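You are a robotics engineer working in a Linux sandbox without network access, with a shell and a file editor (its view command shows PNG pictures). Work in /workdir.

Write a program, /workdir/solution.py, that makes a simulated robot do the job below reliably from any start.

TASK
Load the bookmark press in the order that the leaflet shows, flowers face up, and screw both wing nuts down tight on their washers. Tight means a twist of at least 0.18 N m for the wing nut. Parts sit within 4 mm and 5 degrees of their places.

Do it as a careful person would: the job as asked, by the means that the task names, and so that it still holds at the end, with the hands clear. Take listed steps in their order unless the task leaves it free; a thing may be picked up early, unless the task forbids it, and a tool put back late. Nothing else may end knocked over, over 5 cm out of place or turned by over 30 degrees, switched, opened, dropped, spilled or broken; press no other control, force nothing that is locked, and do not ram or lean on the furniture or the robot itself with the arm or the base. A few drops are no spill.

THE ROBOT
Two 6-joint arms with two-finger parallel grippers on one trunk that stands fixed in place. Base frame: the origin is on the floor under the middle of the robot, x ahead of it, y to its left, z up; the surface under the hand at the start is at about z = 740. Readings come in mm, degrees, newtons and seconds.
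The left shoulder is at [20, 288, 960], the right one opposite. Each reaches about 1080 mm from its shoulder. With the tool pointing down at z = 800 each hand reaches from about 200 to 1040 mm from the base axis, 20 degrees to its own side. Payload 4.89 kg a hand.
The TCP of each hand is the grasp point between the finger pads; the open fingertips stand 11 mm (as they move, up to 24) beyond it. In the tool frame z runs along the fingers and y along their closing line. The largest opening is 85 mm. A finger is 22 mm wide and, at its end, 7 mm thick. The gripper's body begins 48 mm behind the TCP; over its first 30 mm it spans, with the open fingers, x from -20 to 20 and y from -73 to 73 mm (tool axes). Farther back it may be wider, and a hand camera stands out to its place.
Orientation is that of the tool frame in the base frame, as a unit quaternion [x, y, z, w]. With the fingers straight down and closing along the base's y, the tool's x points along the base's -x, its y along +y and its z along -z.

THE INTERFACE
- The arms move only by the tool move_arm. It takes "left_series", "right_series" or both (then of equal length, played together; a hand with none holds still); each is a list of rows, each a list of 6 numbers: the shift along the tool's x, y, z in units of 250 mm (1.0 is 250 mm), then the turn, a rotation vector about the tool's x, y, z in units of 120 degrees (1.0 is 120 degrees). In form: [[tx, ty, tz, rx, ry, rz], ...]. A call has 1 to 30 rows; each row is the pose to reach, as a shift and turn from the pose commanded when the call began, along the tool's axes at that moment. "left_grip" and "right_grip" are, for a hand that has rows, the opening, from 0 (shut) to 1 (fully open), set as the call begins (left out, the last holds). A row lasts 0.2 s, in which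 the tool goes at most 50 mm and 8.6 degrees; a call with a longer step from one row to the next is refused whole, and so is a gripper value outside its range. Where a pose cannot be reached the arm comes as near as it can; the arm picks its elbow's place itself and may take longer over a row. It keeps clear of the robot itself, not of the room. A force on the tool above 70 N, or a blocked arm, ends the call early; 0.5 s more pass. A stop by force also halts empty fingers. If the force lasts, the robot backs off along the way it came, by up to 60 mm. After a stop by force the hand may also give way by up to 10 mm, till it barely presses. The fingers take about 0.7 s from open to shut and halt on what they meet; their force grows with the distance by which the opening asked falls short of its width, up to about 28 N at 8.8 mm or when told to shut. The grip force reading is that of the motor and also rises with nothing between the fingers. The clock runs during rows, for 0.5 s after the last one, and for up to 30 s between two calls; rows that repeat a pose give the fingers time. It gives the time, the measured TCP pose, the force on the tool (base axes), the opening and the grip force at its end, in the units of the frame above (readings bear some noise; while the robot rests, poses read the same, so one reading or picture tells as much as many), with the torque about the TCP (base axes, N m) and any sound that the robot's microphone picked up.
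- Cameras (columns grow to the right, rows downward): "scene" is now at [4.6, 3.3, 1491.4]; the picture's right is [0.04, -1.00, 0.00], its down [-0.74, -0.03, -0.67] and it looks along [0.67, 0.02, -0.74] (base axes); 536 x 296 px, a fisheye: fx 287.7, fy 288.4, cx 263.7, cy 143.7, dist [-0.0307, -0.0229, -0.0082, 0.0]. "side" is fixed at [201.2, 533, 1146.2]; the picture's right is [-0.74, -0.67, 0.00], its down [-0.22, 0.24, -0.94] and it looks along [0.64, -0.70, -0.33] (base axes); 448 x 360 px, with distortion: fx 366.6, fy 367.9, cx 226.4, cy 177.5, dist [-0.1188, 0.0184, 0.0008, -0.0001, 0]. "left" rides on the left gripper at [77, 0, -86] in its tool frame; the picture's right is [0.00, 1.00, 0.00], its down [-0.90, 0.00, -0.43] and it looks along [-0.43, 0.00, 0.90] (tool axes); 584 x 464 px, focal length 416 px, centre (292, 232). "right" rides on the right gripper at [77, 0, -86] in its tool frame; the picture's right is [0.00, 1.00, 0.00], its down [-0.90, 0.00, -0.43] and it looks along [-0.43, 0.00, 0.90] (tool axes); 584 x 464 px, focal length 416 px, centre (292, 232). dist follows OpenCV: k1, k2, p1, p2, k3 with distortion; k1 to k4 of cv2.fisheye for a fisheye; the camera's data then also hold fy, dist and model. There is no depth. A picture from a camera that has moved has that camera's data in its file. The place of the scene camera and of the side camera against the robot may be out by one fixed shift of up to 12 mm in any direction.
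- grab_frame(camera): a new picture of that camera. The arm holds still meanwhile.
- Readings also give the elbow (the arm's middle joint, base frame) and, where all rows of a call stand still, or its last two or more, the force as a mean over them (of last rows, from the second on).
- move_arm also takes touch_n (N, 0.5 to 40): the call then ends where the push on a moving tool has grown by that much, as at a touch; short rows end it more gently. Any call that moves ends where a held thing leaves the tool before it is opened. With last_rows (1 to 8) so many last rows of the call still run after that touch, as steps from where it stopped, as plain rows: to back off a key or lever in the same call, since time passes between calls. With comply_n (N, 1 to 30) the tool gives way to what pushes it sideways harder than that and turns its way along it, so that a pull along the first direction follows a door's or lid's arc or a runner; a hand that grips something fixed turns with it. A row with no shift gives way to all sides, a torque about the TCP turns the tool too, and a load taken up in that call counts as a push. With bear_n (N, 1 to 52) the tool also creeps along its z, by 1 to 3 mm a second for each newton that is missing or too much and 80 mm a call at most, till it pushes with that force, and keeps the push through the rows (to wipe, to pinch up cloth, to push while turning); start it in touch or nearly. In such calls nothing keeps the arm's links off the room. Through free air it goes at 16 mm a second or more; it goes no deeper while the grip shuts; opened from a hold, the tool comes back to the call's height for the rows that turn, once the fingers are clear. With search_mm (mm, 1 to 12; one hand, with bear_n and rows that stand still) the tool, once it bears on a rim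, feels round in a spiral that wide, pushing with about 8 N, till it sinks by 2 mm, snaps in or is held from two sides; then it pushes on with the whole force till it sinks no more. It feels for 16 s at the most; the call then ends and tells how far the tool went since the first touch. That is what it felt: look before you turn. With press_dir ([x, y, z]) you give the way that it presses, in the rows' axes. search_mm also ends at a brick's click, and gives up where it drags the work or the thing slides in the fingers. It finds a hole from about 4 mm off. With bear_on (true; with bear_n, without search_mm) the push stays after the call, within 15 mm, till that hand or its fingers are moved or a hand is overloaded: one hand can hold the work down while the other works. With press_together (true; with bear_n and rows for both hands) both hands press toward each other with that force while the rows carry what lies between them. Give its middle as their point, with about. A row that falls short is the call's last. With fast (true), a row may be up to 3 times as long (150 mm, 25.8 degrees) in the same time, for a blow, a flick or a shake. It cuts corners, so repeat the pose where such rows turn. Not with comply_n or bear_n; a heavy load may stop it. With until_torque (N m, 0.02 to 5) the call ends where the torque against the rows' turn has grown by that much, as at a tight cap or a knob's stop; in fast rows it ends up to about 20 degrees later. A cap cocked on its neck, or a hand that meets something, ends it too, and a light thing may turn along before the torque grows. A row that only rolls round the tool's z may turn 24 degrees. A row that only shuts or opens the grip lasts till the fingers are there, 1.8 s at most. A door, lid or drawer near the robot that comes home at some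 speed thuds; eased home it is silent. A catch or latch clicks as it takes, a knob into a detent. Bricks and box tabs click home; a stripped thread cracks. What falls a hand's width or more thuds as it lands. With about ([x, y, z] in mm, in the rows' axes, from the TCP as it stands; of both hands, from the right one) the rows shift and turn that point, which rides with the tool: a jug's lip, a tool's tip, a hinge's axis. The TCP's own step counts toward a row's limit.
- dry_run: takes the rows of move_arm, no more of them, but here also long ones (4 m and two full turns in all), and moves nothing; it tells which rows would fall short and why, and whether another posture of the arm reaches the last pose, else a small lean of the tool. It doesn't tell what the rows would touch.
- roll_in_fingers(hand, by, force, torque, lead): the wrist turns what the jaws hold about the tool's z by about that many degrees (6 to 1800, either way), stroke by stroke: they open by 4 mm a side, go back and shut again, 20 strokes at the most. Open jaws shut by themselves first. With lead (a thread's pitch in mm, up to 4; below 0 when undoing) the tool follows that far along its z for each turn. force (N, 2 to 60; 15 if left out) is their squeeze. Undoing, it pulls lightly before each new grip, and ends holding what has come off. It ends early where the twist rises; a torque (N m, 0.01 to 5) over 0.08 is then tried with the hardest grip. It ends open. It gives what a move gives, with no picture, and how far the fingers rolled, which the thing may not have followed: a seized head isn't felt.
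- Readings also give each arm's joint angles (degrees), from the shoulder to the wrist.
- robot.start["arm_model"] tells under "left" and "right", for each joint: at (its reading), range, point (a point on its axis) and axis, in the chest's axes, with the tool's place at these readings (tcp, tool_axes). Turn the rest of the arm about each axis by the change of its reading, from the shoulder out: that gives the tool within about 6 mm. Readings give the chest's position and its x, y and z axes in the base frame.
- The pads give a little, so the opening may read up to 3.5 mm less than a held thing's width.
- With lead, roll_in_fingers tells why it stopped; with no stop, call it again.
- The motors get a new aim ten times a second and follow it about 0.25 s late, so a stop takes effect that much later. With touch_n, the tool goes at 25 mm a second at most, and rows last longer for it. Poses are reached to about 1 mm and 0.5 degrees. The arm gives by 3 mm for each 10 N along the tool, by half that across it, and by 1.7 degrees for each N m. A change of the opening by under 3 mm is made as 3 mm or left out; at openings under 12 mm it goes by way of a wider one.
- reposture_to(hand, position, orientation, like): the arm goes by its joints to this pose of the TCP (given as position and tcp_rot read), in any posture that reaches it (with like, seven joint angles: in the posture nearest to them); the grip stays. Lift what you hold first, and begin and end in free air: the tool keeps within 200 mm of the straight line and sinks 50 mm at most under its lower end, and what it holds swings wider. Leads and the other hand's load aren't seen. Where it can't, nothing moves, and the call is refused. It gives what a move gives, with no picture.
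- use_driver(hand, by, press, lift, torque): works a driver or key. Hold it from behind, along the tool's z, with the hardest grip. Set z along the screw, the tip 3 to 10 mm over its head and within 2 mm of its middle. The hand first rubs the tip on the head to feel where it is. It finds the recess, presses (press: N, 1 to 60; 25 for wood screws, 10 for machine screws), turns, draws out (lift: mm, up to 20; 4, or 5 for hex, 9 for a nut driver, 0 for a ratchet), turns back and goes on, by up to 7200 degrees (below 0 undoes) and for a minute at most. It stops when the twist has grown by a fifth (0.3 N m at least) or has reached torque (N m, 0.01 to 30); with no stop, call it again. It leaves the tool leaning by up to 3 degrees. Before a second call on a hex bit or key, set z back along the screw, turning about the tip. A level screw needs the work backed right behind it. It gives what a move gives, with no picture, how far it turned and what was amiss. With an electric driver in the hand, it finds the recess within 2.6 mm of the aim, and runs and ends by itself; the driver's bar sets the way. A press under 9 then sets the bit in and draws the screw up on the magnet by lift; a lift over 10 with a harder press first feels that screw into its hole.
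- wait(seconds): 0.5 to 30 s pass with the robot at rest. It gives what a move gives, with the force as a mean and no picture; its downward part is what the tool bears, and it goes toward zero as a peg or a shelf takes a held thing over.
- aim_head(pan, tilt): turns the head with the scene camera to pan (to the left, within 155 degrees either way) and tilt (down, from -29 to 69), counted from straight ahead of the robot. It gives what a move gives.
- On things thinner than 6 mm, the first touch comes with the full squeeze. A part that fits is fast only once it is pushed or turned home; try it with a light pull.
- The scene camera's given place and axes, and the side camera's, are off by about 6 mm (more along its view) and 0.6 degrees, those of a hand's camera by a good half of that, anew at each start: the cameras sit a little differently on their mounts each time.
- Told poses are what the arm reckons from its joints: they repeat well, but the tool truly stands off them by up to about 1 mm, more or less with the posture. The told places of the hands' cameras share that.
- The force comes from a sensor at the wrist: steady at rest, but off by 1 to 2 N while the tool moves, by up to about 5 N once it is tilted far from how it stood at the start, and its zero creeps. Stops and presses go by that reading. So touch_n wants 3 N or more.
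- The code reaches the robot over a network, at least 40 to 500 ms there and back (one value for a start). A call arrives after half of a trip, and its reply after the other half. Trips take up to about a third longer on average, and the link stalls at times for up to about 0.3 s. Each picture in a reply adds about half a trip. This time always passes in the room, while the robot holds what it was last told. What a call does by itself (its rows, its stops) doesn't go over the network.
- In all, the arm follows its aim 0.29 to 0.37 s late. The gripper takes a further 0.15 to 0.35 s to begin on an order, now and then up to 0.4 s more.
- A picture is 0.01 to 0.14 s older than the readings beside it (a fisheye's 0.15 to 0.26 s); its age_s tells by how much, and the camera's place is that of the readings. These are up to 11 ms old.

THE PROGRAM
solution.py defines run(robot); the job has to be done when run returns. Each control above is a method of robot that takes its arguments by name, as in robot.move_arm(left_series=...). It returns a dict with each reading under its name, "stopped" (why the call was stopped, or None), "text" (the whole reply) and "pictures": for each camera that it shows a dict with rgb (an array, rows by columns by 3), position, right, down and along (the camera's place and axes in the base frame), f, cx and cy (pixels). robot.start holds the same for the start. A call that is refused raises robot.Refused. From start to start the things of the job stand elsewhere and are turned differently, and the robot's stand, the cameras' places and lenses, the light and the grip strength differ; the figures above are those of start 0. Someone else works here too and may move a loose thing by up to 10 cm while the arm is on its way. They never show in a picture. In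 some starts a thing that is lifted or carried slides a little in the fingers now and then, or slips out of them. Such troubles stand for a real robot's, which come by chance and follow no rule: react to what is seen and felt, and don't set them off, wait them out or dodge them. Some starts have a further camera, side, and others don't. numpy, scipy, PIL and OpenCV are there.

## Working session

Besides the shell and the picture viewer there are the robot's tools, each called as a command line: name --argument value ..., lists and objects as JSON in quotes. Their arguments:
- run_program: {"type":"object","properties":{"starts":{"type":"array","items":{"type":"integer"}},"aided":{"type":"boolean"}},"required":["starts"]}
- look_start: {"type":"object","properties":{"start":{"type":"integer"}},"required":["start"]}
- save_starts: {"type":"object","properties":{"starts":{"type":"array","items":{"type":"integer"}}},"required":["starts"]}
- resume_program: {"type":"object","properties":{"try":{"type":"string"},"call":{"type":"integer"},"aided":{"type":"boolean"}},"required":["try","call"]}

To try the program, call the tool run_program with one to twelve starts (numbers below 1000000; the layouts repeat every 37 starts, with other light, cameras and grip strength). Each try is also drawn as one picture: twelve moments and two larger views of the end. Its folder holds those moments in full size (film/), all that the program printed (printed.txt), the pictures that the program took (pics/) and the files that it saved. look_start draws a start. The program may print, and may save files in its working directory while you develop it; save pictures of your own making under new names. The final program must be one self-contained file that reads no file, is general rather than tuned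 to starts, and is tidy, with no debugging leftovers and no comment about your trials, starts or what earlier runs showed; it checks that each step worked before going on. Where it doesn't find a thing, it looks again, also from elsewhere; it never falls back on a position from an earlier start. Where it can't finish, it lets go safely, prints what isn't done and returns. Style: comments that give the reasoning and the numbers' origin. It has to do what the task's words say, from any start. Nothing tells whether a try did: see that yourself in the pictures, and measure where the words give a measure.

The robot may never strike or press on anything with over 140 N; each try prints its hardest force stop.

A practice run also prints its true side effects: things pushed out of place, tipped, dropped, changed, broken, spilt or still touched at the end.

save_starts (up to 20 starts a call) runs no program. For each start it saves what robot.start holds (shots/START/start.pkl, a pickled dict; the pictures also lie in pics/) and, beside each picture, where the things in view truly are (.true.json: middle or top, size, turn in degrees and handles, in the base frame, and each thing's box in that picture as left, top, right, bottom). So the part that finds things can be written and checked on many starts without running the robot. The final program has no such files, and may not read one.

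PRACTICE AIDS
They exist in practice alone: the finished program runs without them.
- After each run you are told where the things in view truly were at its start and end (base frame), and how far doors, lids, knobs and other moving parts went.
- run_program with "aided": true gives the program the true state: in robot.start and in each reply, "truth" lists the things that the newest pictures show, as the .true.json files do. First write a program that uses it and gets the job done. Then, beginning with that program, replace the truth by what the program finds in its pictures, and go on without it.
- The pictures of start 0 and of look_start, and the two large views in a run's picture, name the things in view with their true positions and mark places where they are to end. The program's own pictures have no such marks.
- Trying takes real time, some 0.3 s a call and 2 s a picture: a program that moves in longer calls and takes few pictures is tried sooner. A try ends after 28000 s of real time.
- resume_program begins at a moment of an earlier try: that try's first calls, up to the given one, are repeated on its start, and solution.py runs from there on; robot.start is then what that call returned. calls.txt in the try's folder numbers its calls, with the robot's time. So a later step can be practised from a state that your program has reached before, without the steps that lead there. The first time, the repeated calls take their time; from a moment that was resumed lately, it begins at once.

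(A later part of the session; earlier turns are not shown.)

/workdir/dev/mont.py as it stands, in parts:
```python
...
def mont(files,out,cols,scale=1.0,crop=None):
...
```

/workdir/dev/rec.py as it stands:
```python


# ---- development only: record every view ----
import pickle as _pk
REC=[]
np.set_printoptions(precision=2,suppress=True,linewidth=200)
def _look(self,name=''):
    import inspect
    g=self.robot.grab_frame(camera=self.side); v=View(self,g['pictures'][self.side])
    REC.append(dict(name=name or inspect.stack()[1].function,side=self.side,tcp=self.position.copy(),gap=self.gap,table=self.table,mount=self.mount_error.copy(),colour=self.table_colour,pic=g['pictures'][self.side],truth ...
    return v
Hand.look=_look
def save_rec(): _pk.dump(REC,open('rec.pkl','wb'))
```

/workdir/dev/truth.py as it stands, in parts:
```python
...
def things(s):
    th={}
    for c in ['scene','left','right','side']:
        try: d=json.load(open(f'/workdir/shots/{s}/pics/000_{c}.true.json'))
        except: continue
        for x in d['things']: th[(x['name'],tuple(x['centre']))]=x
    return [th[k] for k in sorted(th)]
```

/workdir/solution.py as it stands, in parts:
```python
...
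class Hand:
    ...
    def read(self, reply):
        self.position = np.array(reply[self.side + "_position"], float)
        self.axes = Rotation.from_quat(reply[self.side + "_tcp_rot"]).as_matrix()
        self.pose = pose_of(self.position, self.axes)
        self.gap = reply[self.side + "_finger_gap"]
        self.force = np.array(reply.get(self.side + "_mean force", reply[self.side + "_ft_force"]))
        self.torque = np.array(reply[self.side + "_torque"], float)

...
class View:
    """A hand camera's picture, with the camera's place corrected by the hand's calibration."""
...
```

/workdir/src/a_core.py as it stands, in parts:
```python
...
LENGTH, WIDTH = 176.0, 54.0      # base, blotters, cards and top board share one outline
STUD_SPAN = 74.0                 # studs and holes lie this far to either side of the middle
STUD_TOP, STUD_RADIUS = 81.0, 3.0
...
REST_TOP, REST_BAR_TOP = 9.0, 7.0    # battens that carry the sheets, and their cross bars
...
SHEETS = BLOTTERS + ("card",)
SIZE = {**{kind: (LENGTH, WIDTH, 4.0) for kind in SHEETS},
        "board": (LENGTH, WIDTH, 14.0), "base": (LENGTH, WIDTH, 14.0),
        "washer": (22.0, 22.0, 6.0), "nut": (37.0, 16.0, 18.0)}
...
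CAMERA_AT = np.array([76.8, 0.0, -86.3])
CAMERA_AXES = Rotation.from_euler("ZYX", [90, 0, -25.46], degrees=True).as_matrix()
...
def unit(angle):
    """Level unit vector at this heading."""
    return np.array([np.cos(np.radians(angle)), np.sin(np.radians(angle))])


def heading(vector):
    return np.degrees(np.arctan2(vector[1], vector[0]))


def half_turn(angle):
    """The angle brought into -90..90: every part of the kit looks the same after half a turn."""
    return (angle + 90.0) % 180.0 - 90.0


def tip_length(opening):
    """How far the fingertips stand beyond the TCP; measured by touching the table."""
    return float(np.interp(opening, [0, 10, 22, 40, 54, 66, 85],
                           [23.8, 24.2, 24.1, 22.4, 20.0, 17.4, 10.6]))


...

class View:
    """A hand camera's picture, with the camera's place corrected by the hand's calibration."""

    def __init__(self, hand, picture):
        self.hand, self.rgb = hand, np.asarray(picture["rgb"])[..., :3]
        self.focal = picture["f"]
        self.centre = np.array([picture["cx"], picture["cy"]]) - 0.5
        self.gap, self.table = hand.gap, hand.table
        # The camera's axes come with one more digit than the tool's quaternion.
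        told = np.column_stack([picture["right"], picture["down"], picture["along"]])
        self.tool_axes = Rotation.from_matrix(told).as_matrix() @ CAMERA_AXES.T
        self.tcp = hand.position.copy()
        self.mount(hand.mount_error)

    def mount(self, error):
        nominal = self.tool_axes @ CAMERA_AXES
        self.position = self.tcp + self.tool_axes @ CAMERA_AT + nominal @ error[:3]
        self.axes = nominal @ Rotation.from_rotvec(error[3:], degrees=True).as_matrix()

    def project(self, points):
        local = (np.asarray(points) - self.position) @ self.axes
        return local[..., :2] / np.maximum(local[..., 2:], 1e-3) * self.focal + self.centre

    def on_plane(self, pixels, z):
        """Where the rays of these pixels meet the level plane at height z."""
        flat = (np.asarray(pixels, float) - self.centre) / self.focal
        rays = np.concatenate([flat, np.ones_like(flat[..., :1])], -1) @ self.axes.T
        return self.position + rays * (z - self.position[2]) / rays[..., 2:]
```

```bash
cd /workdir; cat > dev/data.py <<'E'
import sys,pickle,glob,json,types,numpy as np,cv2
np.set_printoptions(precision=2,suppress=True,linewidth=200)
S=types.ModuleType('S')
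def load(parts=None):
    for f in sorted(glob.glob('/workdir/src/*.py')):
        exec(compile(open(f).read(),f,'exec'),S.__dict__)
load()
KIND={'press base':'base','cover card':'card','top board':'board','thick washer':'washer','wing nut':'nut','white blotter':'white','pink blotter':'pink','blue blotter':'blue','green blotter':'green'}
class FH:
    def __init__(s,side,tcp,gap,table=740.,mount=None,colour=None):
        s.side=side; s.position=np.array(tcp,float); s.gap=gap; s.table=table; s.mount_error=np.zeros(6) if mount is None else mount; s.table_colour=colour
        s.root=np.array([60,420 if side=='left' else -420,960.])
def view(r):
    v=S.View(FH(r['side'],r['tcp'],r['gap'],r['table'],r['mount'],r.get('colour')),r['pic']); v.name=r['name']; v.truth=r.get('truth'); v.rec=r; return v
def rec(run): return [view(r) for r in pickle.load(open(glob.glob(f'/workdir/runs/{run}*/rec.pkl')[0],'rb'))]
def alltruth(vs):
    T={(t['name'],tuple(t['centre'])):t for v in vs for t in (v.truth or []) if 'yaw' in t}
    return [(KIND[t['name']],np.array(t['centre']),t['yaw']) for t in T.values() if t['name'] in KIND]
def startviews(s):
    from truth import things
    st=pickle.load(open(f'/workdir/shots/{s}/start.pkl','rb')); out=[]
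    for side in('left','right'):
        v=S.View(FH(side,st[side+'_position'],85),st['pictures'][side]); v.name='start'; v.truth=things(s); out.append(v)
    return out
RUNS=['007_start3','007_start4','008_start1/','008_start5','008_start8','008_start16','008_start21','008_start34']
def show(ims,cols,scale=1,out='/workdir/tmp/m.png'):
    from mont import mont
    mont([np.ascontiguousarray(i[...,::-1]) if i.ndim==3 else cv2.cvtColor(i,cv2.COLOR_GRAY2BGR) for i in ims],out,cols,scale)
E
sed -i "s#runs/{run}\*/rec.pkl#runs/{run}/rec.pkl#; s#'008_start1/'#'008_start1'#" dev/data.py
cd dev; cat > t1.py <<'E'
from data import *
ims=[]
for r in RUNS[2:]:
    vs=rec(r); ims+= [v.rgb for v in vs if v.name=='leaflet']+[v.rgb for v in vs if v.name=='studs']+[v.rgb for v in vs if v.name=='wing nut'][:1]
show(ims,6,0.55)
E
python3 t1.py
```

```text
(no output)
```

View /workdir/tmp/m.png

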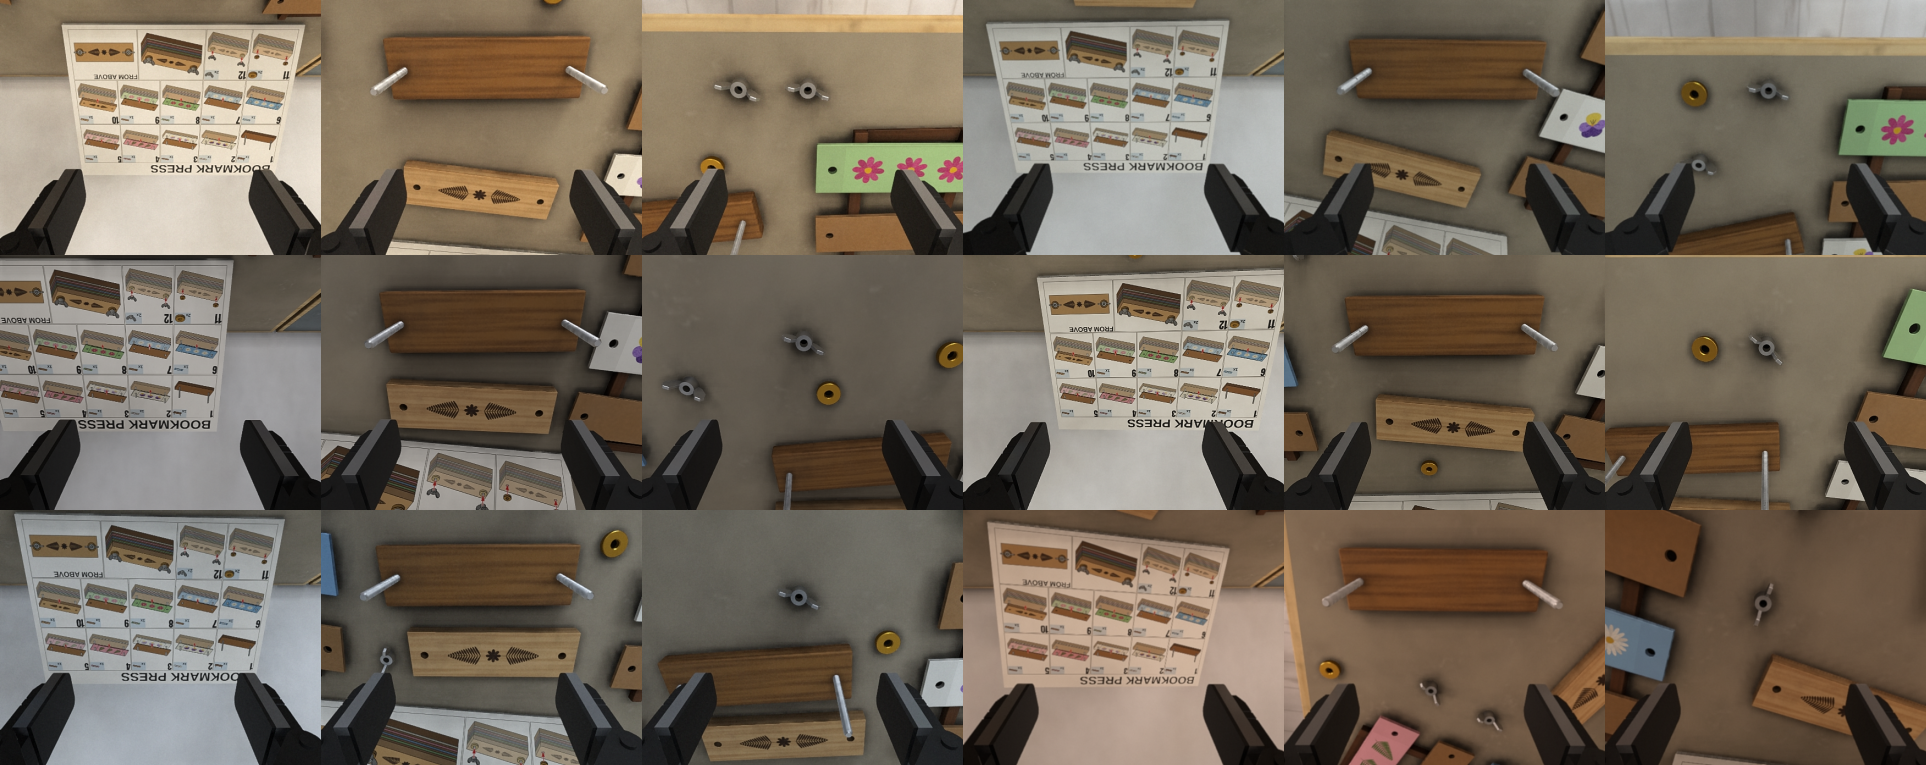

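```bash
cd /workdir/dev; cat > t2.py <<'E'
from data import *
def lab(rgb):
    l=np.log(rgb.astype(np.float32)+4); return np.stack([l[...,1],l[...,0]-l[...,1],l[...,2]-l[...,1]],-1)
def samp(v,P):
    uv=v.project(P); ok=(uv[:,0]>2)&(uv[:,0]<581)&(uv[:,1]>2)&(uv[:,1]<290)
    if ok.mean()<.6: return None
    uv=uv[ok].round().astype(int); return lab(cv2.blur(v.rgb,(3,3))[uv[:,1],uv[:,0]])
def table(v,T):
    P=np.stack([*np.meshgrid(np.arange(640,1040,8.),np.arange(-520,200,8.)),np.full((90,50),740.)],-1).reshape(-1,3)
    for k,c,y in T:
        d=P[:,:2]-c[:2]; s=S.SIZE[k]; P=P[(abs(d@S.unit(y))>s[0]/2+25)|(abs(d@S.unit(y+90))>s[1]/2+25)]
    uv=v.project(P); P=P[(uv[:,0]>2)&(uv[:,0]<581)&(uv[:,1]>2)&(uv[:,1]<290)]
    s=samp(v,P) if len(P)>20 else None
    return None if s is None else (np.median(s,0),np.percentile(s,[10,90],axis=0)-np.median(s,0))
st={}
groups=[startviews(s) for s in range(37)]+[rec(r) for r in RUNS]
for gi,vs in enumerate(groups):
    T=alltruth(vs); tl=[]
    for v in vs:
        if v.name=='leaflet': continue
        t=table(v,T)
        if t is None: continue
        st.setdefault('tab lo',[]).append(t[1][0]); st.setdefault('tab hi',[]).append(t[1][1]); t=t[0]; st.setdefault('table',[]).append(t)
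        if v.side=='right': tl.append(t)
        for k,c,y in T:
            if k in('nut',): continue
            if k=='washer': P=np.array([[*(c[:2]+7.5*S.unit(a)),746] for a in range(0,360,20)])
            else: P=np.array([[*(c[:2]+a*S.unit(y)+b*S.unit(y+90)),753] for a in range(-80,81,8) for b in(-20,20)])
            s=samp(v,P)
            if s is not None: st.setdefault(k,[]).append(np.median(s,0)-t)
    if gi>=41: print('per view std',np.std(tl,0),np.ptp(tl,axis=0))
for k,a in st.items(): a=np.array(a); print(k,len(a),'med',np.median(a,0),'1%',np.percentile(a,1,axis=0),'99%',np.percentile(a,99,axis=0))
E
python3 t2.py
```

```text
Traceback (most recent call last):
  File "/workdir/dev/t2.py", line 24, in <module>
    if v.side=='right': tl.append(t)
       ^^^^^^
AttributeError: 'View' object has no attribute 'side'
```

```bash
cd /workdir/dev; sed -i 's/v.side==/v.hand.side==/' t2.py; python3 t2.py
```

```text
per view std [0.06 0.01 0.02] [0.23 0.05 0.07]
per view std [0.08 0.   0.01] [0.28 0.01 0.01]
per view std [0.07 0.   0.  ] [0.24 0.01 0.01]
per view std [0.06 0.   0.  ] [0.24 0.01 0.02]
tab lo 213 med [-0.06 -0.01 -0.01] 1% [-0.39 -0.11 -0.21] 99% [-0.02 -0.   -0.01]
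tab hi 213 med [0.05 0.01 0.01] 1% [0.02 0.   0.01] 99% [0.55 0.1  0.16]
table 213 med [ 4.66  0.1  -0.19] 1% [ 4.33  0.02 -0.32] 99% [ 4.96  0.22 -0.08]
card 77 med [-0.21  0.21 -0.25] 1% [-0.28  0.19 -0.27] 99% [-0.08  0.22 -0.24]
green 53 med [ 0.33 -0.28 -0.17] 1% [ 0.22 -0.4  -0.19] 99% [ 0.71 -0.26  0.03]
washer 153 med [-0.24  0.23 -0.86] 1% [-0.6   0.12 -1.06] 99% [ 0.02  0.26 -0.29]
pink 55 med [0.14 0.24 0.22] 1% [-0.04  0.21  0.19] 99% [0.21 0.26 0.24]
base 40 med [-0.44  0.28 -0.37] 1% [-0.57  0.25 -0.41] 99% [-0.23  0.31 -0.3 ]
blue 16 med [ 0.24 -0.36  0.35] 1% [ 0.15 -0.37  0.33] 99% [ 0.33 -0.33  0.36]
white 12 med [ 0.57 -0.07  0.11] 1% [ 0.51 -0.09  0.1 ] 99% [ 0.64 -0.06  0.14]
board 22 med [ 0.14  0.14 -0.22] 1% [-0.07  0.12 -0.28] 99% [ 0.26  0.19 -0.19]
```

```bash
cd /workdir/dev; cat > t3.py <<'E'
from data import *
L=pickle.load(open('../runs/004_start0/log.pkl','rb'))
ims=[]
for k in range(3): ims.append(cv2.resize(L[k][3]['rgb'][215:335,232:352],None,fx=4,fy=4,interpolation=cv2.INTER_CUBIC))
vs=rec('008_start1')
v=[v for v in vs if v.name=='studs'][0]; ims.append(cv2.resize(v.rgb[90:210,70:190],None,fx=4,fy=4,interpolation=cv2.INTER_CUBIC))
for r in ('008_start34','008_start8','008_start5'):
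    vs=rec(r); v=[v for v in vs if v.name=='wing nut'][0]; ims.append(cv2.resize(v.rgb[105:225,232:352],None,fx=4,fy=4,interpolation=cv2.INTER_CUBIC))
v=[v for v in vs if v.name=='studs'][0]; ims.append(cv2.resize(v.rgb[90:210,410:530],None,fx=4,fy=4,interpolation=cv2.INTER_CUBIC))
show(ims,4)
for k in range(3): print(L[k][3]['position'],L[k][3]['along'])
E
python3 t3.py
```

```text
[ 617.  -102.   877.1] [ 0.43 -0.   -0.9 ]
[643.8 -43.9 876.6] [ 0.28 -0.33 -0.9 ]
[ 636.  -152.5  876.7] [ 0.32  0.28 -0.9 ]
```

View /workdir/tmp/m.png

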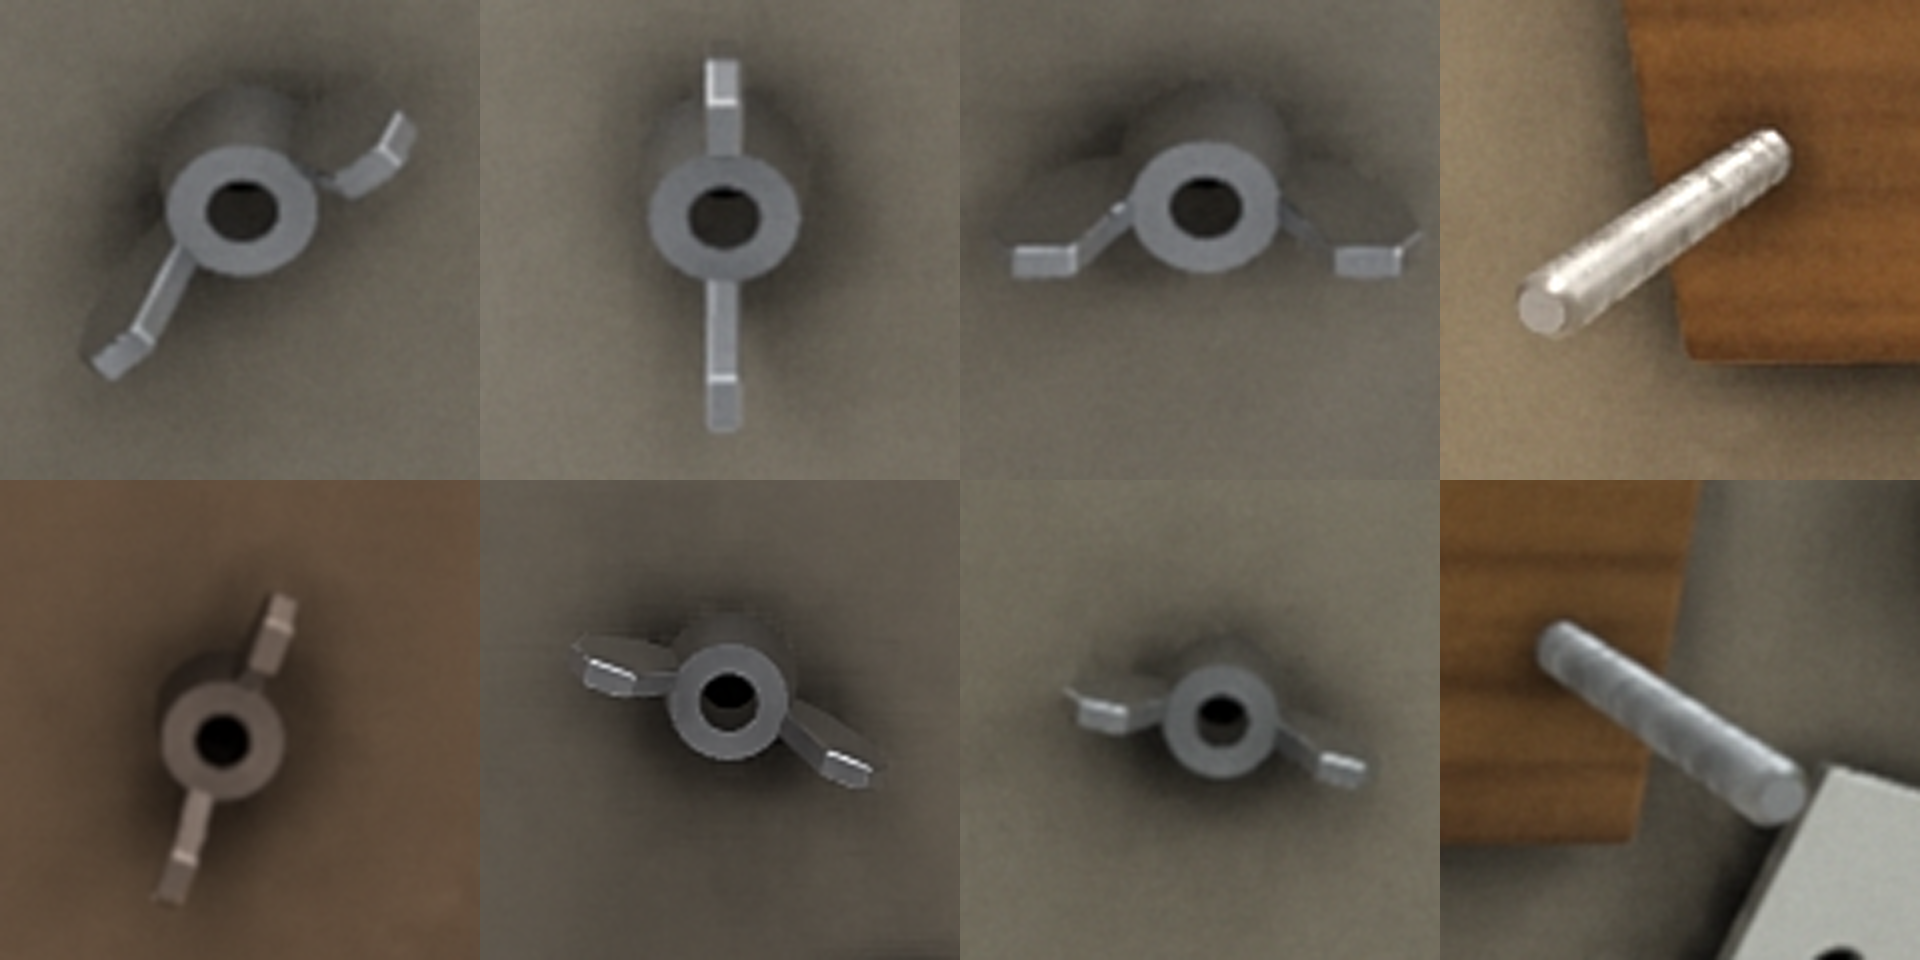

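```bash
cd /workdir; python3 - <<'E'
s=open('src/a_core.py').read()
i=s.index('class View:')
open('src/a_core.py','w').write(s[:i].rstrip()+'\n')
E
cat > src/b_vision.py <<'E'


# ---------------------------------------------------------------------------------------------
# Seeing
# ---------------------------------------------------------------------------------------------
# Colours as (log G, log R/G, log B/G) less the same of the table top. Taken so, they hold under
# any lamp and camera: the two ratios to about 0.03, the brightness to about 0.2.
COLOURS = {"table": (0, 0, 0), "shade": (-0.55, 0, 0), "rest": (-1.05, 0.33, -0.22),
           "white": (0.57, -0.07, 0.11), "pink": (0.14, 0.24, 0.22), "blue": (0.24, -0.36, 0.35),
           "green": (0.33, -0.28, -0.17), "card": (-0.21, 0.21, -0.25),
           "board": (0.14, 0.14, -0.22), "base": (-0.44, 0.28, -0.37),
           "washer": (-0.3, 0.23, -0.86), "nut": (-0.1, -0.08, 0.19), "dark": (-1.5, -0.08, 0.15)}
COLOUR_SPREAD = np.array([0.2, 0.05, 0.06], np.float32)
WORK_AREA = np.array([[570.0, -680.0], [1130.0, 420.0]])    # the table as far as the hands reach
HUB_TOP, HUB_RADIUS, BORE_RADIUS = 9.5, 6.5, 3.2            # the wing nut's flat top
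WASHER_BORE_RADIUS = 3.5


class Thing:
    """A part where it was seen: place is [x, y, z, roll, pitch, yaw] of its underside's middle."""

    def __init__(self, kind, place, quality=1.0):
        self.kind, self.place, self.quality = kind, np.array(place, float), quality

    xy = property(lambda self: self.place[:2])
    z = property(lambda self: self.place[2])
    yaw = property(lambda self: self.place[5])

    def distance(self, points):
        """Level distance of points from the part's outline; below 0 inside."""
        way = np.asarray(points)[..., :2] - self.xy
        if self.kind == "washer":
            return np.linalg.norm(way, axis=-1) - SIZE["washer"][0] / 2
        beyond = np.abs(way @ np.column_stack([unit(self.yaw), unit(self.yaw + 90)]))
        beyond = beyond - np.array(SIZE[self.kind][:2]) / 2
        return np.linalg.norm(np.maximum(beyond, 0), axis=-1) + np.minimum(beyond.max(-1), 0)


def turn_of(place):
    return Rotation.from_euler("xyz", place[3:], degrees=True).as_matrix()


def grid(low, high, pitch):
    """Level grid of points, indexed [x, y]."""
    return np.stack(np.meshgrid(np.arange(low[0], high[0], pitch),
                                np.arange(low[1], high[1], pitch), indexing="ij"), -1)


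def at_height(xy, z):
    xy = np.asarray(xy, float)
    return np.concatenate([xy, np.full(xy.shape[:-1] + (1,), z)], -1)


def box_corners(low, high):
    return np.array(list(itertools.product(*zip(low, high))), float)


def read_at(image, pixels, mode=cv2.INTER_LINEAR):
    """The image's values at an array of pixels of any shape; 0 outside the picture."""
    pixels = np.clip(pixels, -9, 9999).astype(np.float32)
    rows = pixels if pixels.ndim == 3 else pixels.reshape(-1, 1, 2)
    return cv2.remap(image, rows, None, mode).reshape(pixels.shape[:-1] + image.shape[2:])


class View:
    """A hand camera's picture, with the camera's place corrected by the hand's calibration."""

    def __init__(self, hand, picture):
        self.hand, self.rgb = hand, np.ascontiguousarray(picture["rgb"][..., :3])
        self.focal = picture["f"]
        self.centre = np.array([picture["cx"], picture["cy"]]) - 0.5
        self.table, self.tcp = hand.table, hand.position.copy()
        # The camera's axes come with one more digit than the tool's quaternion.
        told = np.column_stack([picture["right"], picture["down"], picture["along"]])
        self.tool_axes = Rotation.from_matrix(told).as_matrix() @ CAMERA_AXES.T
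        self.mount(hand.mount_error)
        self.clear = np.ones(self.rgb.shape[:2], np.uint8)    # pixels that the fingers don't hide
        half, tip = hand.gap / 2, tip_length(hand.gap)
        for side in (1, -1):
            pad = box_corners((-12.5, half - 1, tip - 40), (12.5, half + 8.5, tip + 1))
            link = box_corners((-16, half + 1, tip - 62), (16, half + 22, tip - 22))
            knuckle = box_corners((-20, half + 5, tip - 75), (20, half + 45, tip - 55))
            self.hide(self.tcp + np.vstack([pad, link, knuckle]) * [1, side, 1] @ self.tool_axes.T)
        self._classify()

    def mount(self, error):
        nominal = self.tool_axes @ CAMERA_AXES
        self.position = self.tcp + self.tool_axes @ CAMERA_AT + nominal @ error[:3]
        self.axes = nominal @ Rotation.from_rotvec(error[3:], degrees=True).as_matrix()

    def project(self, points):
        local = (np.asarray(points) - self.position) @ self.axes
        return local[..., :2] / np.maximum(local[..., 2:], 1.0) * self.focal + self.centre

    def on_plane(self, pixels, z):
        """Where the rays of these pixels meet the level plane at height z."""
        flat = (np.asarray(pixels, float) - self.centre) / self.focal
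        rays = np.concatenate([flat, np.ones_like(flat[..., :1])], -1) @ self.axes.T
        return self.position + rays * (z - self.position[2]) / np.minimum(rays[..., 2:], -0.05)

    def hide(self, points):
        """Count the pixels behind the hull of these points as unseen."""
        pixels = np.clip(self.project(points), -5000, 5000).astype(np.int32)
        cv2.fillConvexPoly(self.clear, cv2.convexHull(pixels), 0)

    def sees(self, points):
        return read_at(self.clear, self.project(points), cv2.INTER_NEAREST) > 0

    def _classify(self):
        """Take the colours against the table's, and name each pixel after the nearest."""
        logs = np.log(cv2.GaussianBlur(self.rgb.astype(np.float32), (0, 0), 0.8) + 4)
        tones = np.dstack([logs[..., 1], logs[..., 0] - logs[..., 1], logs[..., 2] - logs[..., 1]])
        spots = at_height(grid(*WORK_AREA, 4), self.table)
        samples = read_at(tones, self.project(spots))[self.sees(spots)]
        colour = self.hand.table_colour
        if colour is None:
            # The first view is of the table's middle, where the commonest hue is its own.
            count, *edges = np.histogram2d(samples[:, 1], samples[:, 2], 100, [[-1, 1]] * 2)
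            best = np.unravel_index(ndimage.gaussian_filter(count, 1).argmax(), count.shape)
            colour = np.array([0, edges[0][best[0]] + 0.01, edges[1][best[1]] + 0.01])
        for _ in range(2):
            alike = samples[np.abs(samples[:, 1:] - colour[1:]).max(1) < 0.04]
            if len(alike) > 100:
                colour = np.array([np.percentile(alike[:, 0], 60), *np.median(alike[:, 1:], 0)])
        if self.hand.table_colour is None:
            self.hand.table_colour = colour
        # The exposure changes by up to a quarter between pictures; more than that is shade.
        colour[0] = np.clip(colour[0], *(self.hand.table_colour[0] + np.array([-0.25, 0.25])))
        self.tones = tones - colour.astype(np.float32)
        scaled = self.tones / COLOUR_SPREAD
        centres = np.array(list(COLOURS.values()), np.float32) / COLOUR_SPREAD
        self.labels = ((centres ** 2).sum(1) - 2 * scaled @ centres.T).argmin(-1).astype(np.uint8)
        # Edges are sought in hue above all, as shade has none of its own.
        linear = cv2.GaussianBlur(self.rgb.astype(np.float32), (0, 0), 0.7)
        linear /= np.exp(colour[0] + np.array([colour[1], 0, colour[2]])).astype(np.float32)
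        self.contrast = np.dstack([linear.mean(2) * 0.7, (linear[..., 0] - linear[..., 1]) * 2,
                                   (linear[..., 2] - linear[..., 1]) * 2])

    def shows(self, points, *names):
        """Whether each point is in sight and has one of these colours."""
        labels = read_at(self.labels, self.project(points), cv2.INTER_NEAREST)
        return np.isin(labels, [list(COLOURS).index(name) for name in names]) & self.sees(points)

    def tone(self, points):
        return read_at(self.tones, self.project(points))

    def ground(self, z, pitch):
        """A grid at height z over the part of the work area that is in the picture."""
        rows, columns = self.clear.shape
        corners = self.on_plane(box_corners((0, 0), (columns, rows)), z)[:, :2]
        low = np.clip(corners.min(0), WORK_AREA[0], WORK_AREA[1] - 10)
        return at_height(grid(low, np.clip(corners.max(0), low + 10, WORK_AREA[1]), pitch), z)


# An outline gives, for an eye in the part's own frame, a list of edges: (points, tangents).
def line_edge(start, end, count):
    start, end = np.array(start, float), np.array(end, float)
    return np.linspace(start, end, count), np.tile(end - start, (count, 1))


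def ring_edge(middle, radius, count, angles=(0, 360)):
    angles = np.radians(np.linspace(*angles, count, endpoint=False))
    spokes = np.column_stack([np.cos(angles), np.sin(angles), np.zeros(count)])
    return np.array(middle) + radius * spokes, np.cross([0, 0, 1], spokes)


def slab_outline(thickness):
    """Two long and two short sides. A side that faces the eye ends at its lower edge."""
    def outline(eye):
        x, y = LENGTH / 2, WIDTH / 2
        edges = []
        for sign in (1, -1):
            z = 0 if sign * eye[1] > y else thickness
            edges.append(line_edge((4 - x, sign * y, z), (x - 4, sign * y, z), 44))
        for sign in (1, -1):
            z = 0 if sign * eye[0] > x else thickness
            edges.append(line_edge((sign * x, 4 - y, z), (sign * x, y - 4, z), 20))
        return edges
    return outline


def washer_outline(eye):
    radius, thickness = SIZE["washer"][0] / 2, SIZE["washer"][2]
    points, tangents = ring_edge((0, 0, thickness), radius, 48)
    points[points[:, :2] @ eye[:2] > radius ** 2, 2] = 0
    return [(points, tangents)]


def nut_outline(_eye):
    """The hub's top with its bore, and the flanks of the flat tops of the two wings."""
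    height = SIZE["nut"][2]
    wings = [line_edge((11.5 * end, 1.4 * side, height), (16 * end, 1.4 * side, height), 5)
             for end in (1, -1) for side in (1, -1)]
    return [ring_edge((0, 0, HUB_TOP), BORE_RADIUS, 24), ring_edge((0, 0, HUB_TOP), HUB_RADIUS, 24),
            tuple(np.vstack(part) for part in zip(*wings))]


def studs_outline(lowest):
    """For each stud its two flanks, from this height up, and its end, chamfered by 1 mm."""
    def outline(eye):
        edges = []
        for x in (STUD_SPAN, -STUD_SPAN):
            away = heading([x - eye[0], -eye[1]])
            for side in (90, -90):
                foot = [x, 0] + STUD_RADIUS * unit(away + side)
                edges.append(line_edge((*foot, lowest), (*foot, STUD_TOP - 2), 16))
            edges.append(ring_edge((x, 0, STUD_TOP - 1), STUD_RADIUS, 14, (away - 70, away + 80)))
        return edges
    return outline


def fit_outline(view, outline, place, free, reaches):
    """Shift and turn an outline (the numbers of place that are listed in free) onto the edges in
    the picture, sought within fewer and fewer pixels. Returns the place, and for each of the
    outline's edges the share that is in sight and the share of that which was found."""
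    place, free = np.array(place, float), list(free)

    def pixels_of(points, values):
        place[free] = values
        return view.project(points @ turn_of(place).T + place[:3])

    for reach in reaches:
        edges = outline(turn_of(place).T @ (view.position - place[:3]))
        points, tangents = (np.vstack(part) for part in zip(*edges))
        start = place[free]
        pixels = pixels_of(points, start)
        normals = (pixels_of(points + 0.01 * tangents, start) - pixels) @ [[0, 1], [-1, 0]]
        normals /= np.linalg.norm(normals, axis=1, keepdims=True) + 1e-9
        steps = np.arange(-reach - 1, reach + 1.1, 0.5)
        lines = pixels[:, None] + normals[:, None] * steps[:, None]
        seen = read_at(view.clear, lines, cv2.INTER_NEAREST).all(1)
        profile = read_at(view.contrast, lines, cv2.INTER_CUBIC)
        slope = np.linalg.norm(profile[:, 2:] - profile[:, :-2], axis=2)
        best, each = slope[:, 1:-1].argmax(1) + 1, np.arange(len(points))
        before, peak, after = (slope[each, best + k] for k in (-1, 0, 1))
        # The grain of a picture makes slopes of up to 0.03.
        found = seen & (peak >= np.maximum(before, after)) & (peak > 0.035)
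        shift = steps[best + 1] + 0.25 * (before - after) / (before - 2 * peak + after - 1e-9)

        def misses(values):
            return ((pixels_of(points, values) - pixels) * normals).sum(1) - shift

        if found.sum() < 3 * len(free):
            found[:] = False
            break
        # The weak pull toward the start settles whatever the visible edges leave open.
        place[free] = least_squares(
            lambda values: np.append(misses(values)[found], 0.03 * (values - start)), start,
            loss="cauchy", f_scale=max(0.4, reach / 5), max_nfev=15).x
        found &= np.abs(misses(place[free])) < 1.0
    cuts = np.cumsum([len(edge[0]) for edge in edges])[:-1]
    seen = np.array([part.mean() for part in np.split(seen, cuts)])
    found = np.array([part.mean() for part in np.split(found, cuts)])
    return place, seen, found / np.maximum(seen, 1e-6)


def peaks(score, least, apart):
    """Indices of the local maxima of at least this score, best first."""
    spots = np.argwhere((score >= least) & (score == ndimage.maximum_filter(score, apart)))
    return sorted(map(tuple, spots), key=lambda spot: -score[spot])


def distinct(things, apart):
    """Of things that were seen at one place, the best."""
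    kept = []
    for thing in sorted(things, key=lambda thing: -thing.quality):
        if all(np.linalg.norm(thing.xy - other.xy) > apart for other in kept):
            kept.append(thing)
    return kept


def plain_part(local):
    """Where a slab's top is bare of flowers and carving."""
    x, y = np.abs(local[..., 0]), np.abs(local[..., 1])
    return (x < LENGTH / 2 - 1) & (y < WIDTH / 2 - 1) & ((x > 57) | (y > 17))


def kind_by_colour(view, place, thickness):
    """Which kind of slab this is, by the colour of its bare top."""
    local = grid((-84, -24), (85, 25), 4)
    points = at_height(local[plain_part(local)], thickness) @ turn_of(place).T + place[:3]
    points = points[view.sees(points)]
    if len(points) < 20:
        return None
    tone = np.median(view.tone(points), 0)
    return min(COLOURS, key=lambda name: np.linalg.norm((tone - COLOURS[name]) / COLOUR_SPREAD))


def find_slabs(view, kind, underside=None):
    """Slabs of a kind. Their height is measured by their size in the picture unless given."""
    thickness, pitch = SIZE[kind][2], 3.0
    guess = view.table + (REST_TOP if kind in SHEETS else 0) if underside is None else underside
    ground = view.ground(guess + thickness, pitch)
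    mask = view.shows(ground, kind).astype(np.float32)
    if mask.sum() * pitch ** 2 < 0.2 * LENGTH * WIDTH:
        return []
    # The colour should fill the slab's bare top and be missing in a band around it.
    angles, scores = np.arange(-90, 90, 4), []
    for angle in angles:
        local = grid((-102, -102), (103, 103), pitch) @ np.array([unit(angle), unit(angle + 90)]).T
        beyond = (np.abs(local) - [LENGTH / 2, WIDTH / 2]).max(-1)
        inside, band = plain_part(local), (beyond > 3) & (beyond < 10)
        kernel = (inside / inside.sum() - band / band.sum()).astype(np.float32)
        scores.append(cv2.filter2D(mask, -1, kernel, borderType=cv2.BORDER_CONSTANT))
    things = []
    for spot in peaks(np.max(scores, 0), 0.33, 15)[:6]:
        angle = angles[np.argmax([score[spot] for score in scores])]
        per_mm = view.focal / np.linalg.norm(ground[spot] - view.position)
        place, seen, found = fit_outline(
            view, slab_outline(thickness), [*ground[spot][:2], guess, 0, 0, angle],
            (0, 1, 2, 5) if underside is None else (0, 1, 5), (8 * per_mm, 4 * per_mm, 3, 2))
        in_sight = seen > 0.3
        if (in_sight[:2].all() and in_sight[2:].any() and found[in_sight].min() > 0.4
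                and abs(place[2] - guess) < 25 and kind_by_colour(view, place, thickness) == kind):
            things.append(Thing(kind, place, (seen * found).mean() + 0.1 * per_mm))
    return distinct(things, 30)


def ring_score(image, pitch, rings):
    """Sum of the image's means over rings (inner radius, outer radius, weight) about each pixel."""
    radius = np.linalg.norm(grid((-16, -16), (16.1, 16.1), pitch), axis=-1)
    masks = [((radius >= inner) & (radius < outer), weight) for inner, outer, weight in rings]
    kernel = sum(mask * weight / mask.sum() for mask, weight in masks)
    return cv2.filter2D(image.astype(np.float32), -1, kernel.astype(np.float32))


def find_washers(view, underside=None):
    underside = view.table if underside is None else underside
    ground = view.ground(underside + SIZE["washer"][2], 1.0)
    # Glints bleach the brass in places, so its lack of blue counts by degrees.
    brass = np.clip((-view.tone(ground)[..., 2] - 0.4) / 0.3, 0, 1) * view.sees(ground)
    things = []
    for spot in peaks(ring_score(brass, 1.0, [(4.5, 10, 1), (13, 16, -1)]), 0.35, 15)[:6]:
        per_mm = view.focal / np.linalg.norm(ground[spot] - view.position)
        place, seen, found = fit_outline(view, washer_outline, [*ground[spot][:2], underside, 0, 0, 0],
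                                         (0, 1), (3 * per_mm, 3, 2))
        if seen[0] > 0.5 and found[0] > 0.6:
            things.append(Thing("washer", place, seen[0] * found[0] + 0.1 * per_mm))
    return distinct(things, 12)


def wing_heading(view, place):
    """The heading at which the two wing tops stand out most from what lies beside them."""
    angles = np.arange(-90, 90, 3)
    along = np.concatenate([np.arange(11.5, 16.5), -np.arange(11.5, 16.5)])[:, None]

    def shine(aside):
        spots = np.array([place[:2] + along * unit(a) + aside * unit(a + 90) for a in angles])
        tone = view.tone(at_height(spots, place[2] + SIZE["nut"][2]))
        return (tone[..., 0] + 2 * tone[..., 2]).mean(1)

    score = shine(0) - (shine(3.5) + shine(-3.5)) / 2
    return angles[score.argmax()], score.max()


def find_nuts(view, underside=None):
    """Wing nuts: a ring of bare metal, bluer than the table, around a dark bore."""
    underside = view.table if underside is None else underside
    ground = view.ground(underside + HUB_TOP, 1.0)
    tone = view.tone(ground)
    metal = view.shows(ground, "nut", "white")
    bright = ring_score(tone[..., 0], 1.0, [(0, 2.5, -1), (4, 6, 1)])
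    alone = ring_score(metal, 1.0, [(4, 6, 1), (10, 16, -1)])
    things = []
    for spot in peaks(np.minimum(bright, 0.5) * alone * (bright > 0.2), 0.09, 11)[:8]:
        per_mm = view.focal / np.linalg.norm(ground[spot] - view.position)
        place = np.array([*ground[spot][:2], underside, 0, 0, 0])
        place[5], wings = wing_heading(view, place)
        place, seen, found = fit_outline(view, nut_outline, place, (0, 1, 5),
                                         (max(1.5, 1.2 * per_mm), 1.5))
        if wings > 0.2 and seen.min() > 0.45 and found.min() > 0.4 and found.mean() > 0.6:
            things.append(Thing("nut", place, (seen * found).mean() + 0.1 * per_mm))
    return distinct(things, 12)


def find(view, kind, underside=None):
    if kind == "washer":
        return find_washers(view, underside)
    return find_nuts(view, underside) if kind == "nut" else find_slabs(view, kind, underside)
E
cd dev; cat > t4.py <<'E'
from data import *
import time
groups=[('s%d'%s,startviews(s)) for s in range(0,37,int(sys.argv[1]))]+[(r,rec(r)) for r in RUNS]
err={};miss={};tot={};t0=time.time();nv=0
for g,vs in groups:
    T=alltruth(vs); col={}
    for i,v in enumerate(vs):
        if v.name in('leaflet','cal'): continue
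        nv+=1
        for k in S.SIZE:
            F=S.find(v,k); Tk=[t for t in T if t[0]==k]; hit=set()
            for f in F:
                d=[np.linalg.norm(f.xy-t[1][:2]) for t in Tk]
                if not d or min(d)>14: print('FALSE',g,i,v.name,k,f.place,round(f.quality,2)); continue
                j=int(np.argmin(d)); hit.add(j); t=Tk[j]
                err.setdefault(k,[]).append([*(f.xy-t[1][:2]),f.z-(749 if k in S.SHEETS else 740),0 if k=='washer' else S.half_turn(f.yaw-t[2])])
            for j,t in enumerate(Tk):
                s=S.SIZE[k]; P=np.array([[*(t[1][:2]+a*s[0]/2*S.unit(t[2])+b*s[1]/2*S.unit(t[2]+90)),750] for a in(-1.1,0,1.1) for b in(-1.1,1.1)])
                if v.sees(P).all():
                    tot[k]=tot.get(k,0)+1
                    if j not in hit: miss.setdefault(k,[]).append((g,i,int(np.linalg.norm(t[1]-v.position))))
print((time.time()-t0)/nv)
for k in S.SIZE: e=np.array(err[k]); print(k,len(e),'mean',e.mean(0),'sd',e.std(0),'max',np.abs(e).max(0),'missed',len(miss.get(k,[])),'/',tot[k],miss.get(k,[])[:8])
E
cat >> data.py <<'E'
def rec(run):
    out=[];col={}
    for r in pickle.load(open(f'/workdir/runs/{run}/rec.pkl','rb')):
        if r.get('colour') is None: r['colour']=col.get(r['side'])
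        v=view(r); col[r['side']]=v.hand.table_colour; out.append(v)
    return out
E
python3 t4.py 2
```

```text
FALSE s0 1 start blue [ 918.7  -248.33  749.33    0.      0.    -92.64] 0.46
FALSE s2 0 start white [862.69 146.1  740.47   0.     0.   -92.98] 0.53
FALSE s2 1 start blue [ 855.24 -490.21  740.3     0.      0.    -91.09] 0.49
FALSE s4 0 start green [744.66 193.81 744.01   0.     0.   -84.48] 0.58
FALSE s4 0 start green [741.39 237.79 743.14   0.     0.   -84.83] 0.45
FALSE s4 1 start washer [ 927.98 -583.56  740.      0.      0.      0.  ] 0.75
FALSE s4 1 start washer [ 930.57 -562.26  740.      0.      0.      0.  ] 0.73
FALSE s8 1 start blue [ 828.09 -404.4   745.04    0.      0.    -83.89] 0.46
FALSE s10 0 start green [683.62 150.42 733.53   0.     0.   -89.93] 0.75
FALSE s12 0 start white [829.4  198.79 742.15   0.     0.   -86.88] 0.74
FALSE s12 1 start washer [ 875.68 -560.29  740.      0.      0.      0.  ] 0.7
FALSE s12 1 start washer [ 862.82 -579.67  740.      0.      0.      0.  ] 0.55
FALSE s14 1 start pink [ 666.59 -311.46  744.9     0.      0.    -92.58] 0.48
FALSE s14 1 start pink [ 658.56 -487.52  745.21    0.      0.    -92.51] 0.43
FALSE s18 0 start white [868.42 198.05 730.45   0.     0.   -89.1 ] 0.8
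FALSE s18 0 start green [684.48 192.35 740.03   0.     0.   -91.28] 0.78
FALSE s20 0 start white [870.79 163.76 747.08   0.     0.   -87.25] 0.55
FALSE s20 1 start washer [ 882.41 -612.36  740.      0.      0.      0.  ] 0.57
FALSE s22 1 start washer [ 880.23 -631.32  740.      0.      0.      0.  ] 0.7
FALSE s24 0 start white [854.9  203.89 733.93   0.     0.   -88.92] 0.58
FALSE s24 0 start nut [838.02  -1.9  740.     0.     0.   -30.29] 0.71
FALSE s26 0 start white [856.92 210.67 739.49   0.     0.   -86.99] 0.81
FALSE s26 1 start washer [ 876.12 -571.39  740.      0.      0.      0.  ] 0.68
FALSE s28 1 start blue [ 831.45 -423.98  760.99    0.      0.    -91.78] 0.45
FALSE s30 0 start white [848.57 165.79 750.09   0.     0.   -88.35] 0.55
FALSE s30 1 start blue [ 945.73 -293.59  746.33    0.      0.    -92.34] 0.47
FALSE s32 0 start white [822.96 139.02 747.4    0.     0.   -89.11] 0.57
FALSE s32 1 start washer [ 888.64 -614.44  740.      0.      0.      0.  ] 0.48
FALSE s34 0 start white [857.14 166.76 737.59   0.     0.   -86.39] 0.48
FALSE 007_start3 2 survey card [ 958.41 -191.74  732.92    0.      0.    -84.03] 0.66
FALSE 007_start3 2 survey board [1112.62 -126.12  725.25    0.      0.     77.97] 0.62
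FALSE 007_start3 4 survey board [1084.65 -340.75  760.74    0.      0.    -85.28] 0.6
FALSE 007_start4 3 survey washer [ 926.93 -562.56  740.      0.      0.      0.  ] 0.58
FALSE 008_start1 9 survey washer [ 867.46 -634.65  740.      0.      0.      0.  ] 0.5
FALSE 008_start1 11 survey card [983.43  60.6  749.23   0.     0.   -90.05] 0.55
FALSE 008_start5 1 survey board [960.76 -42.94 740.47   0.     0.   -91.42] 0.5
FALSE 008_start5 2 survey green [672.13 149.29 754.77   0.     0.   -91.26] 0.56
FALSE 008_start5 9 survey washer [ 861.98 -630.13  740.      0.      0.      0.  ] 0.57
FALSE 008_start5 12 survey blue [ 843.74 -443.24  743.08    0.      0.    -87.04] 0.45
FALSE 008_start5 23 thick washer nut [812.75 -17.93 740.     0.     0.    71.51] 0.47
FALSE 008_start8 1 survey board [ 946.28 -157.09  716.93    0.      0.    -87.15] 0.49
FALSE 008_start16 10 survey white [1068.88 -184.73  724.79    0.      0.    -86.64] 0.57
FALSE 008_start16 12 survey blue [ 847.28 -438.62  739.71    0.      0.    -85.75] 0.34
FALSE 008_start21 1 survey board [929.39 -88.88 726.03   0.     0.   -86.01] 0.69
FALSE 008_start21 1 survey board [925.5  -33.05 726.09   0.     0.   -86.06] 0.6
FALSE 008_start21 9 survey washer [ 874.99 -565.06  740.      0.      0.      0.  ] 0.57
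FALSE 008_start21 12 survey blue [ 825.85 -405.01  746.56    0.      0.    -94.27] 0.38
FALSE 008_start21 23 thick washer base [833.18 -27.76 739.35   0.     0.   -85.68] 0.63
FALSE 008_start34 9 survey washer [ 868.93 -639.63  740.      0.      0.      0.  ] 0.5
0.9148208379745484
white 49 mean [-0.88 -0.    0.07  0.03] sd [2.9  3.32 4.56 0.4 ] max [ 6.05 12.54 11.67  1.14] missed 1 / 28 [('s18', 0, 570)]
pink 37 mean [-0.3   0.03  0.75  0.05] sd [1.9  2.83 4.02 0.34] max [4.1  8.93 9.7  0.75] missed 0 / 26 []
blue 48 mean [ 0.04 -0.04 -0.53  0.09] sd [1.94 2.79 4.29 0.38] max [ 3.7  10.3  12.45  0.85] missed 0 / 23 []
green 42 mean [-0.82 -0.07  0.45  0.05] sd [2.86 2.64 3.9  0.32] max [5.58 5.9  8.6  0.74] missed 0 / 28 []
card 153 mean [ 0.54  0.19 -1.49  0.03] sd [2.86 2.98 4.64 0.38] max [10.53  9.61 16.82  1.2 ] missed 12 / 105 [('s10', 0, 599), ('s18', 0, 631), ('s24', 0, 611), ('s24', 1, 597), ('s26', 0, 629), ('s32', 0, 594), ('007_start3', 0, 396), ('007_start3', 1, 388)]
board 60 mean [ 1.08 -1.4  -2.   -0.12] sd [3.03 2.75 4.61 0.29] max [11.31  9.22 13.7   0.69] missed 4 / 26 [('007_start3', 8, 264), ('007_start3', 9, 255), ('008_start8', 11, 377), ('008_start21', 11, 375)]
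base 83 mean [ 1.04 -0.32 -0.72  0.07] sd [2.66 2.73 3.63 0.38] max [8.05 6.53 8.47 0.77] missed 1 / 30 [('008_start34', 12, 359)]
washer 101 mean [-0.25 -0.09  0.    0.  ] sd [2.49 3.15 0.   0.  ] max [ 7.35 12.52  0.    0.  ] missed 39 / 121 [('s6', 0, 551), ('s6', 0, 611), ('s6', 1, 523), ('s12', 0, 549), ('s20', 0, 503), ('s22', 0, 516), ('s26', 0, 518), ('s26', 0, 559)]
nut 140 mean [-0.36 -0.43  0.    0.66] sd [2.86 3.16 0.   7.16] max [12.22 13.34  0.   83.23] missed 3 / 121 [('007_start3', 1, 456), ('007_start3', 2, 380), ('007_start3', 2, 514)]
```

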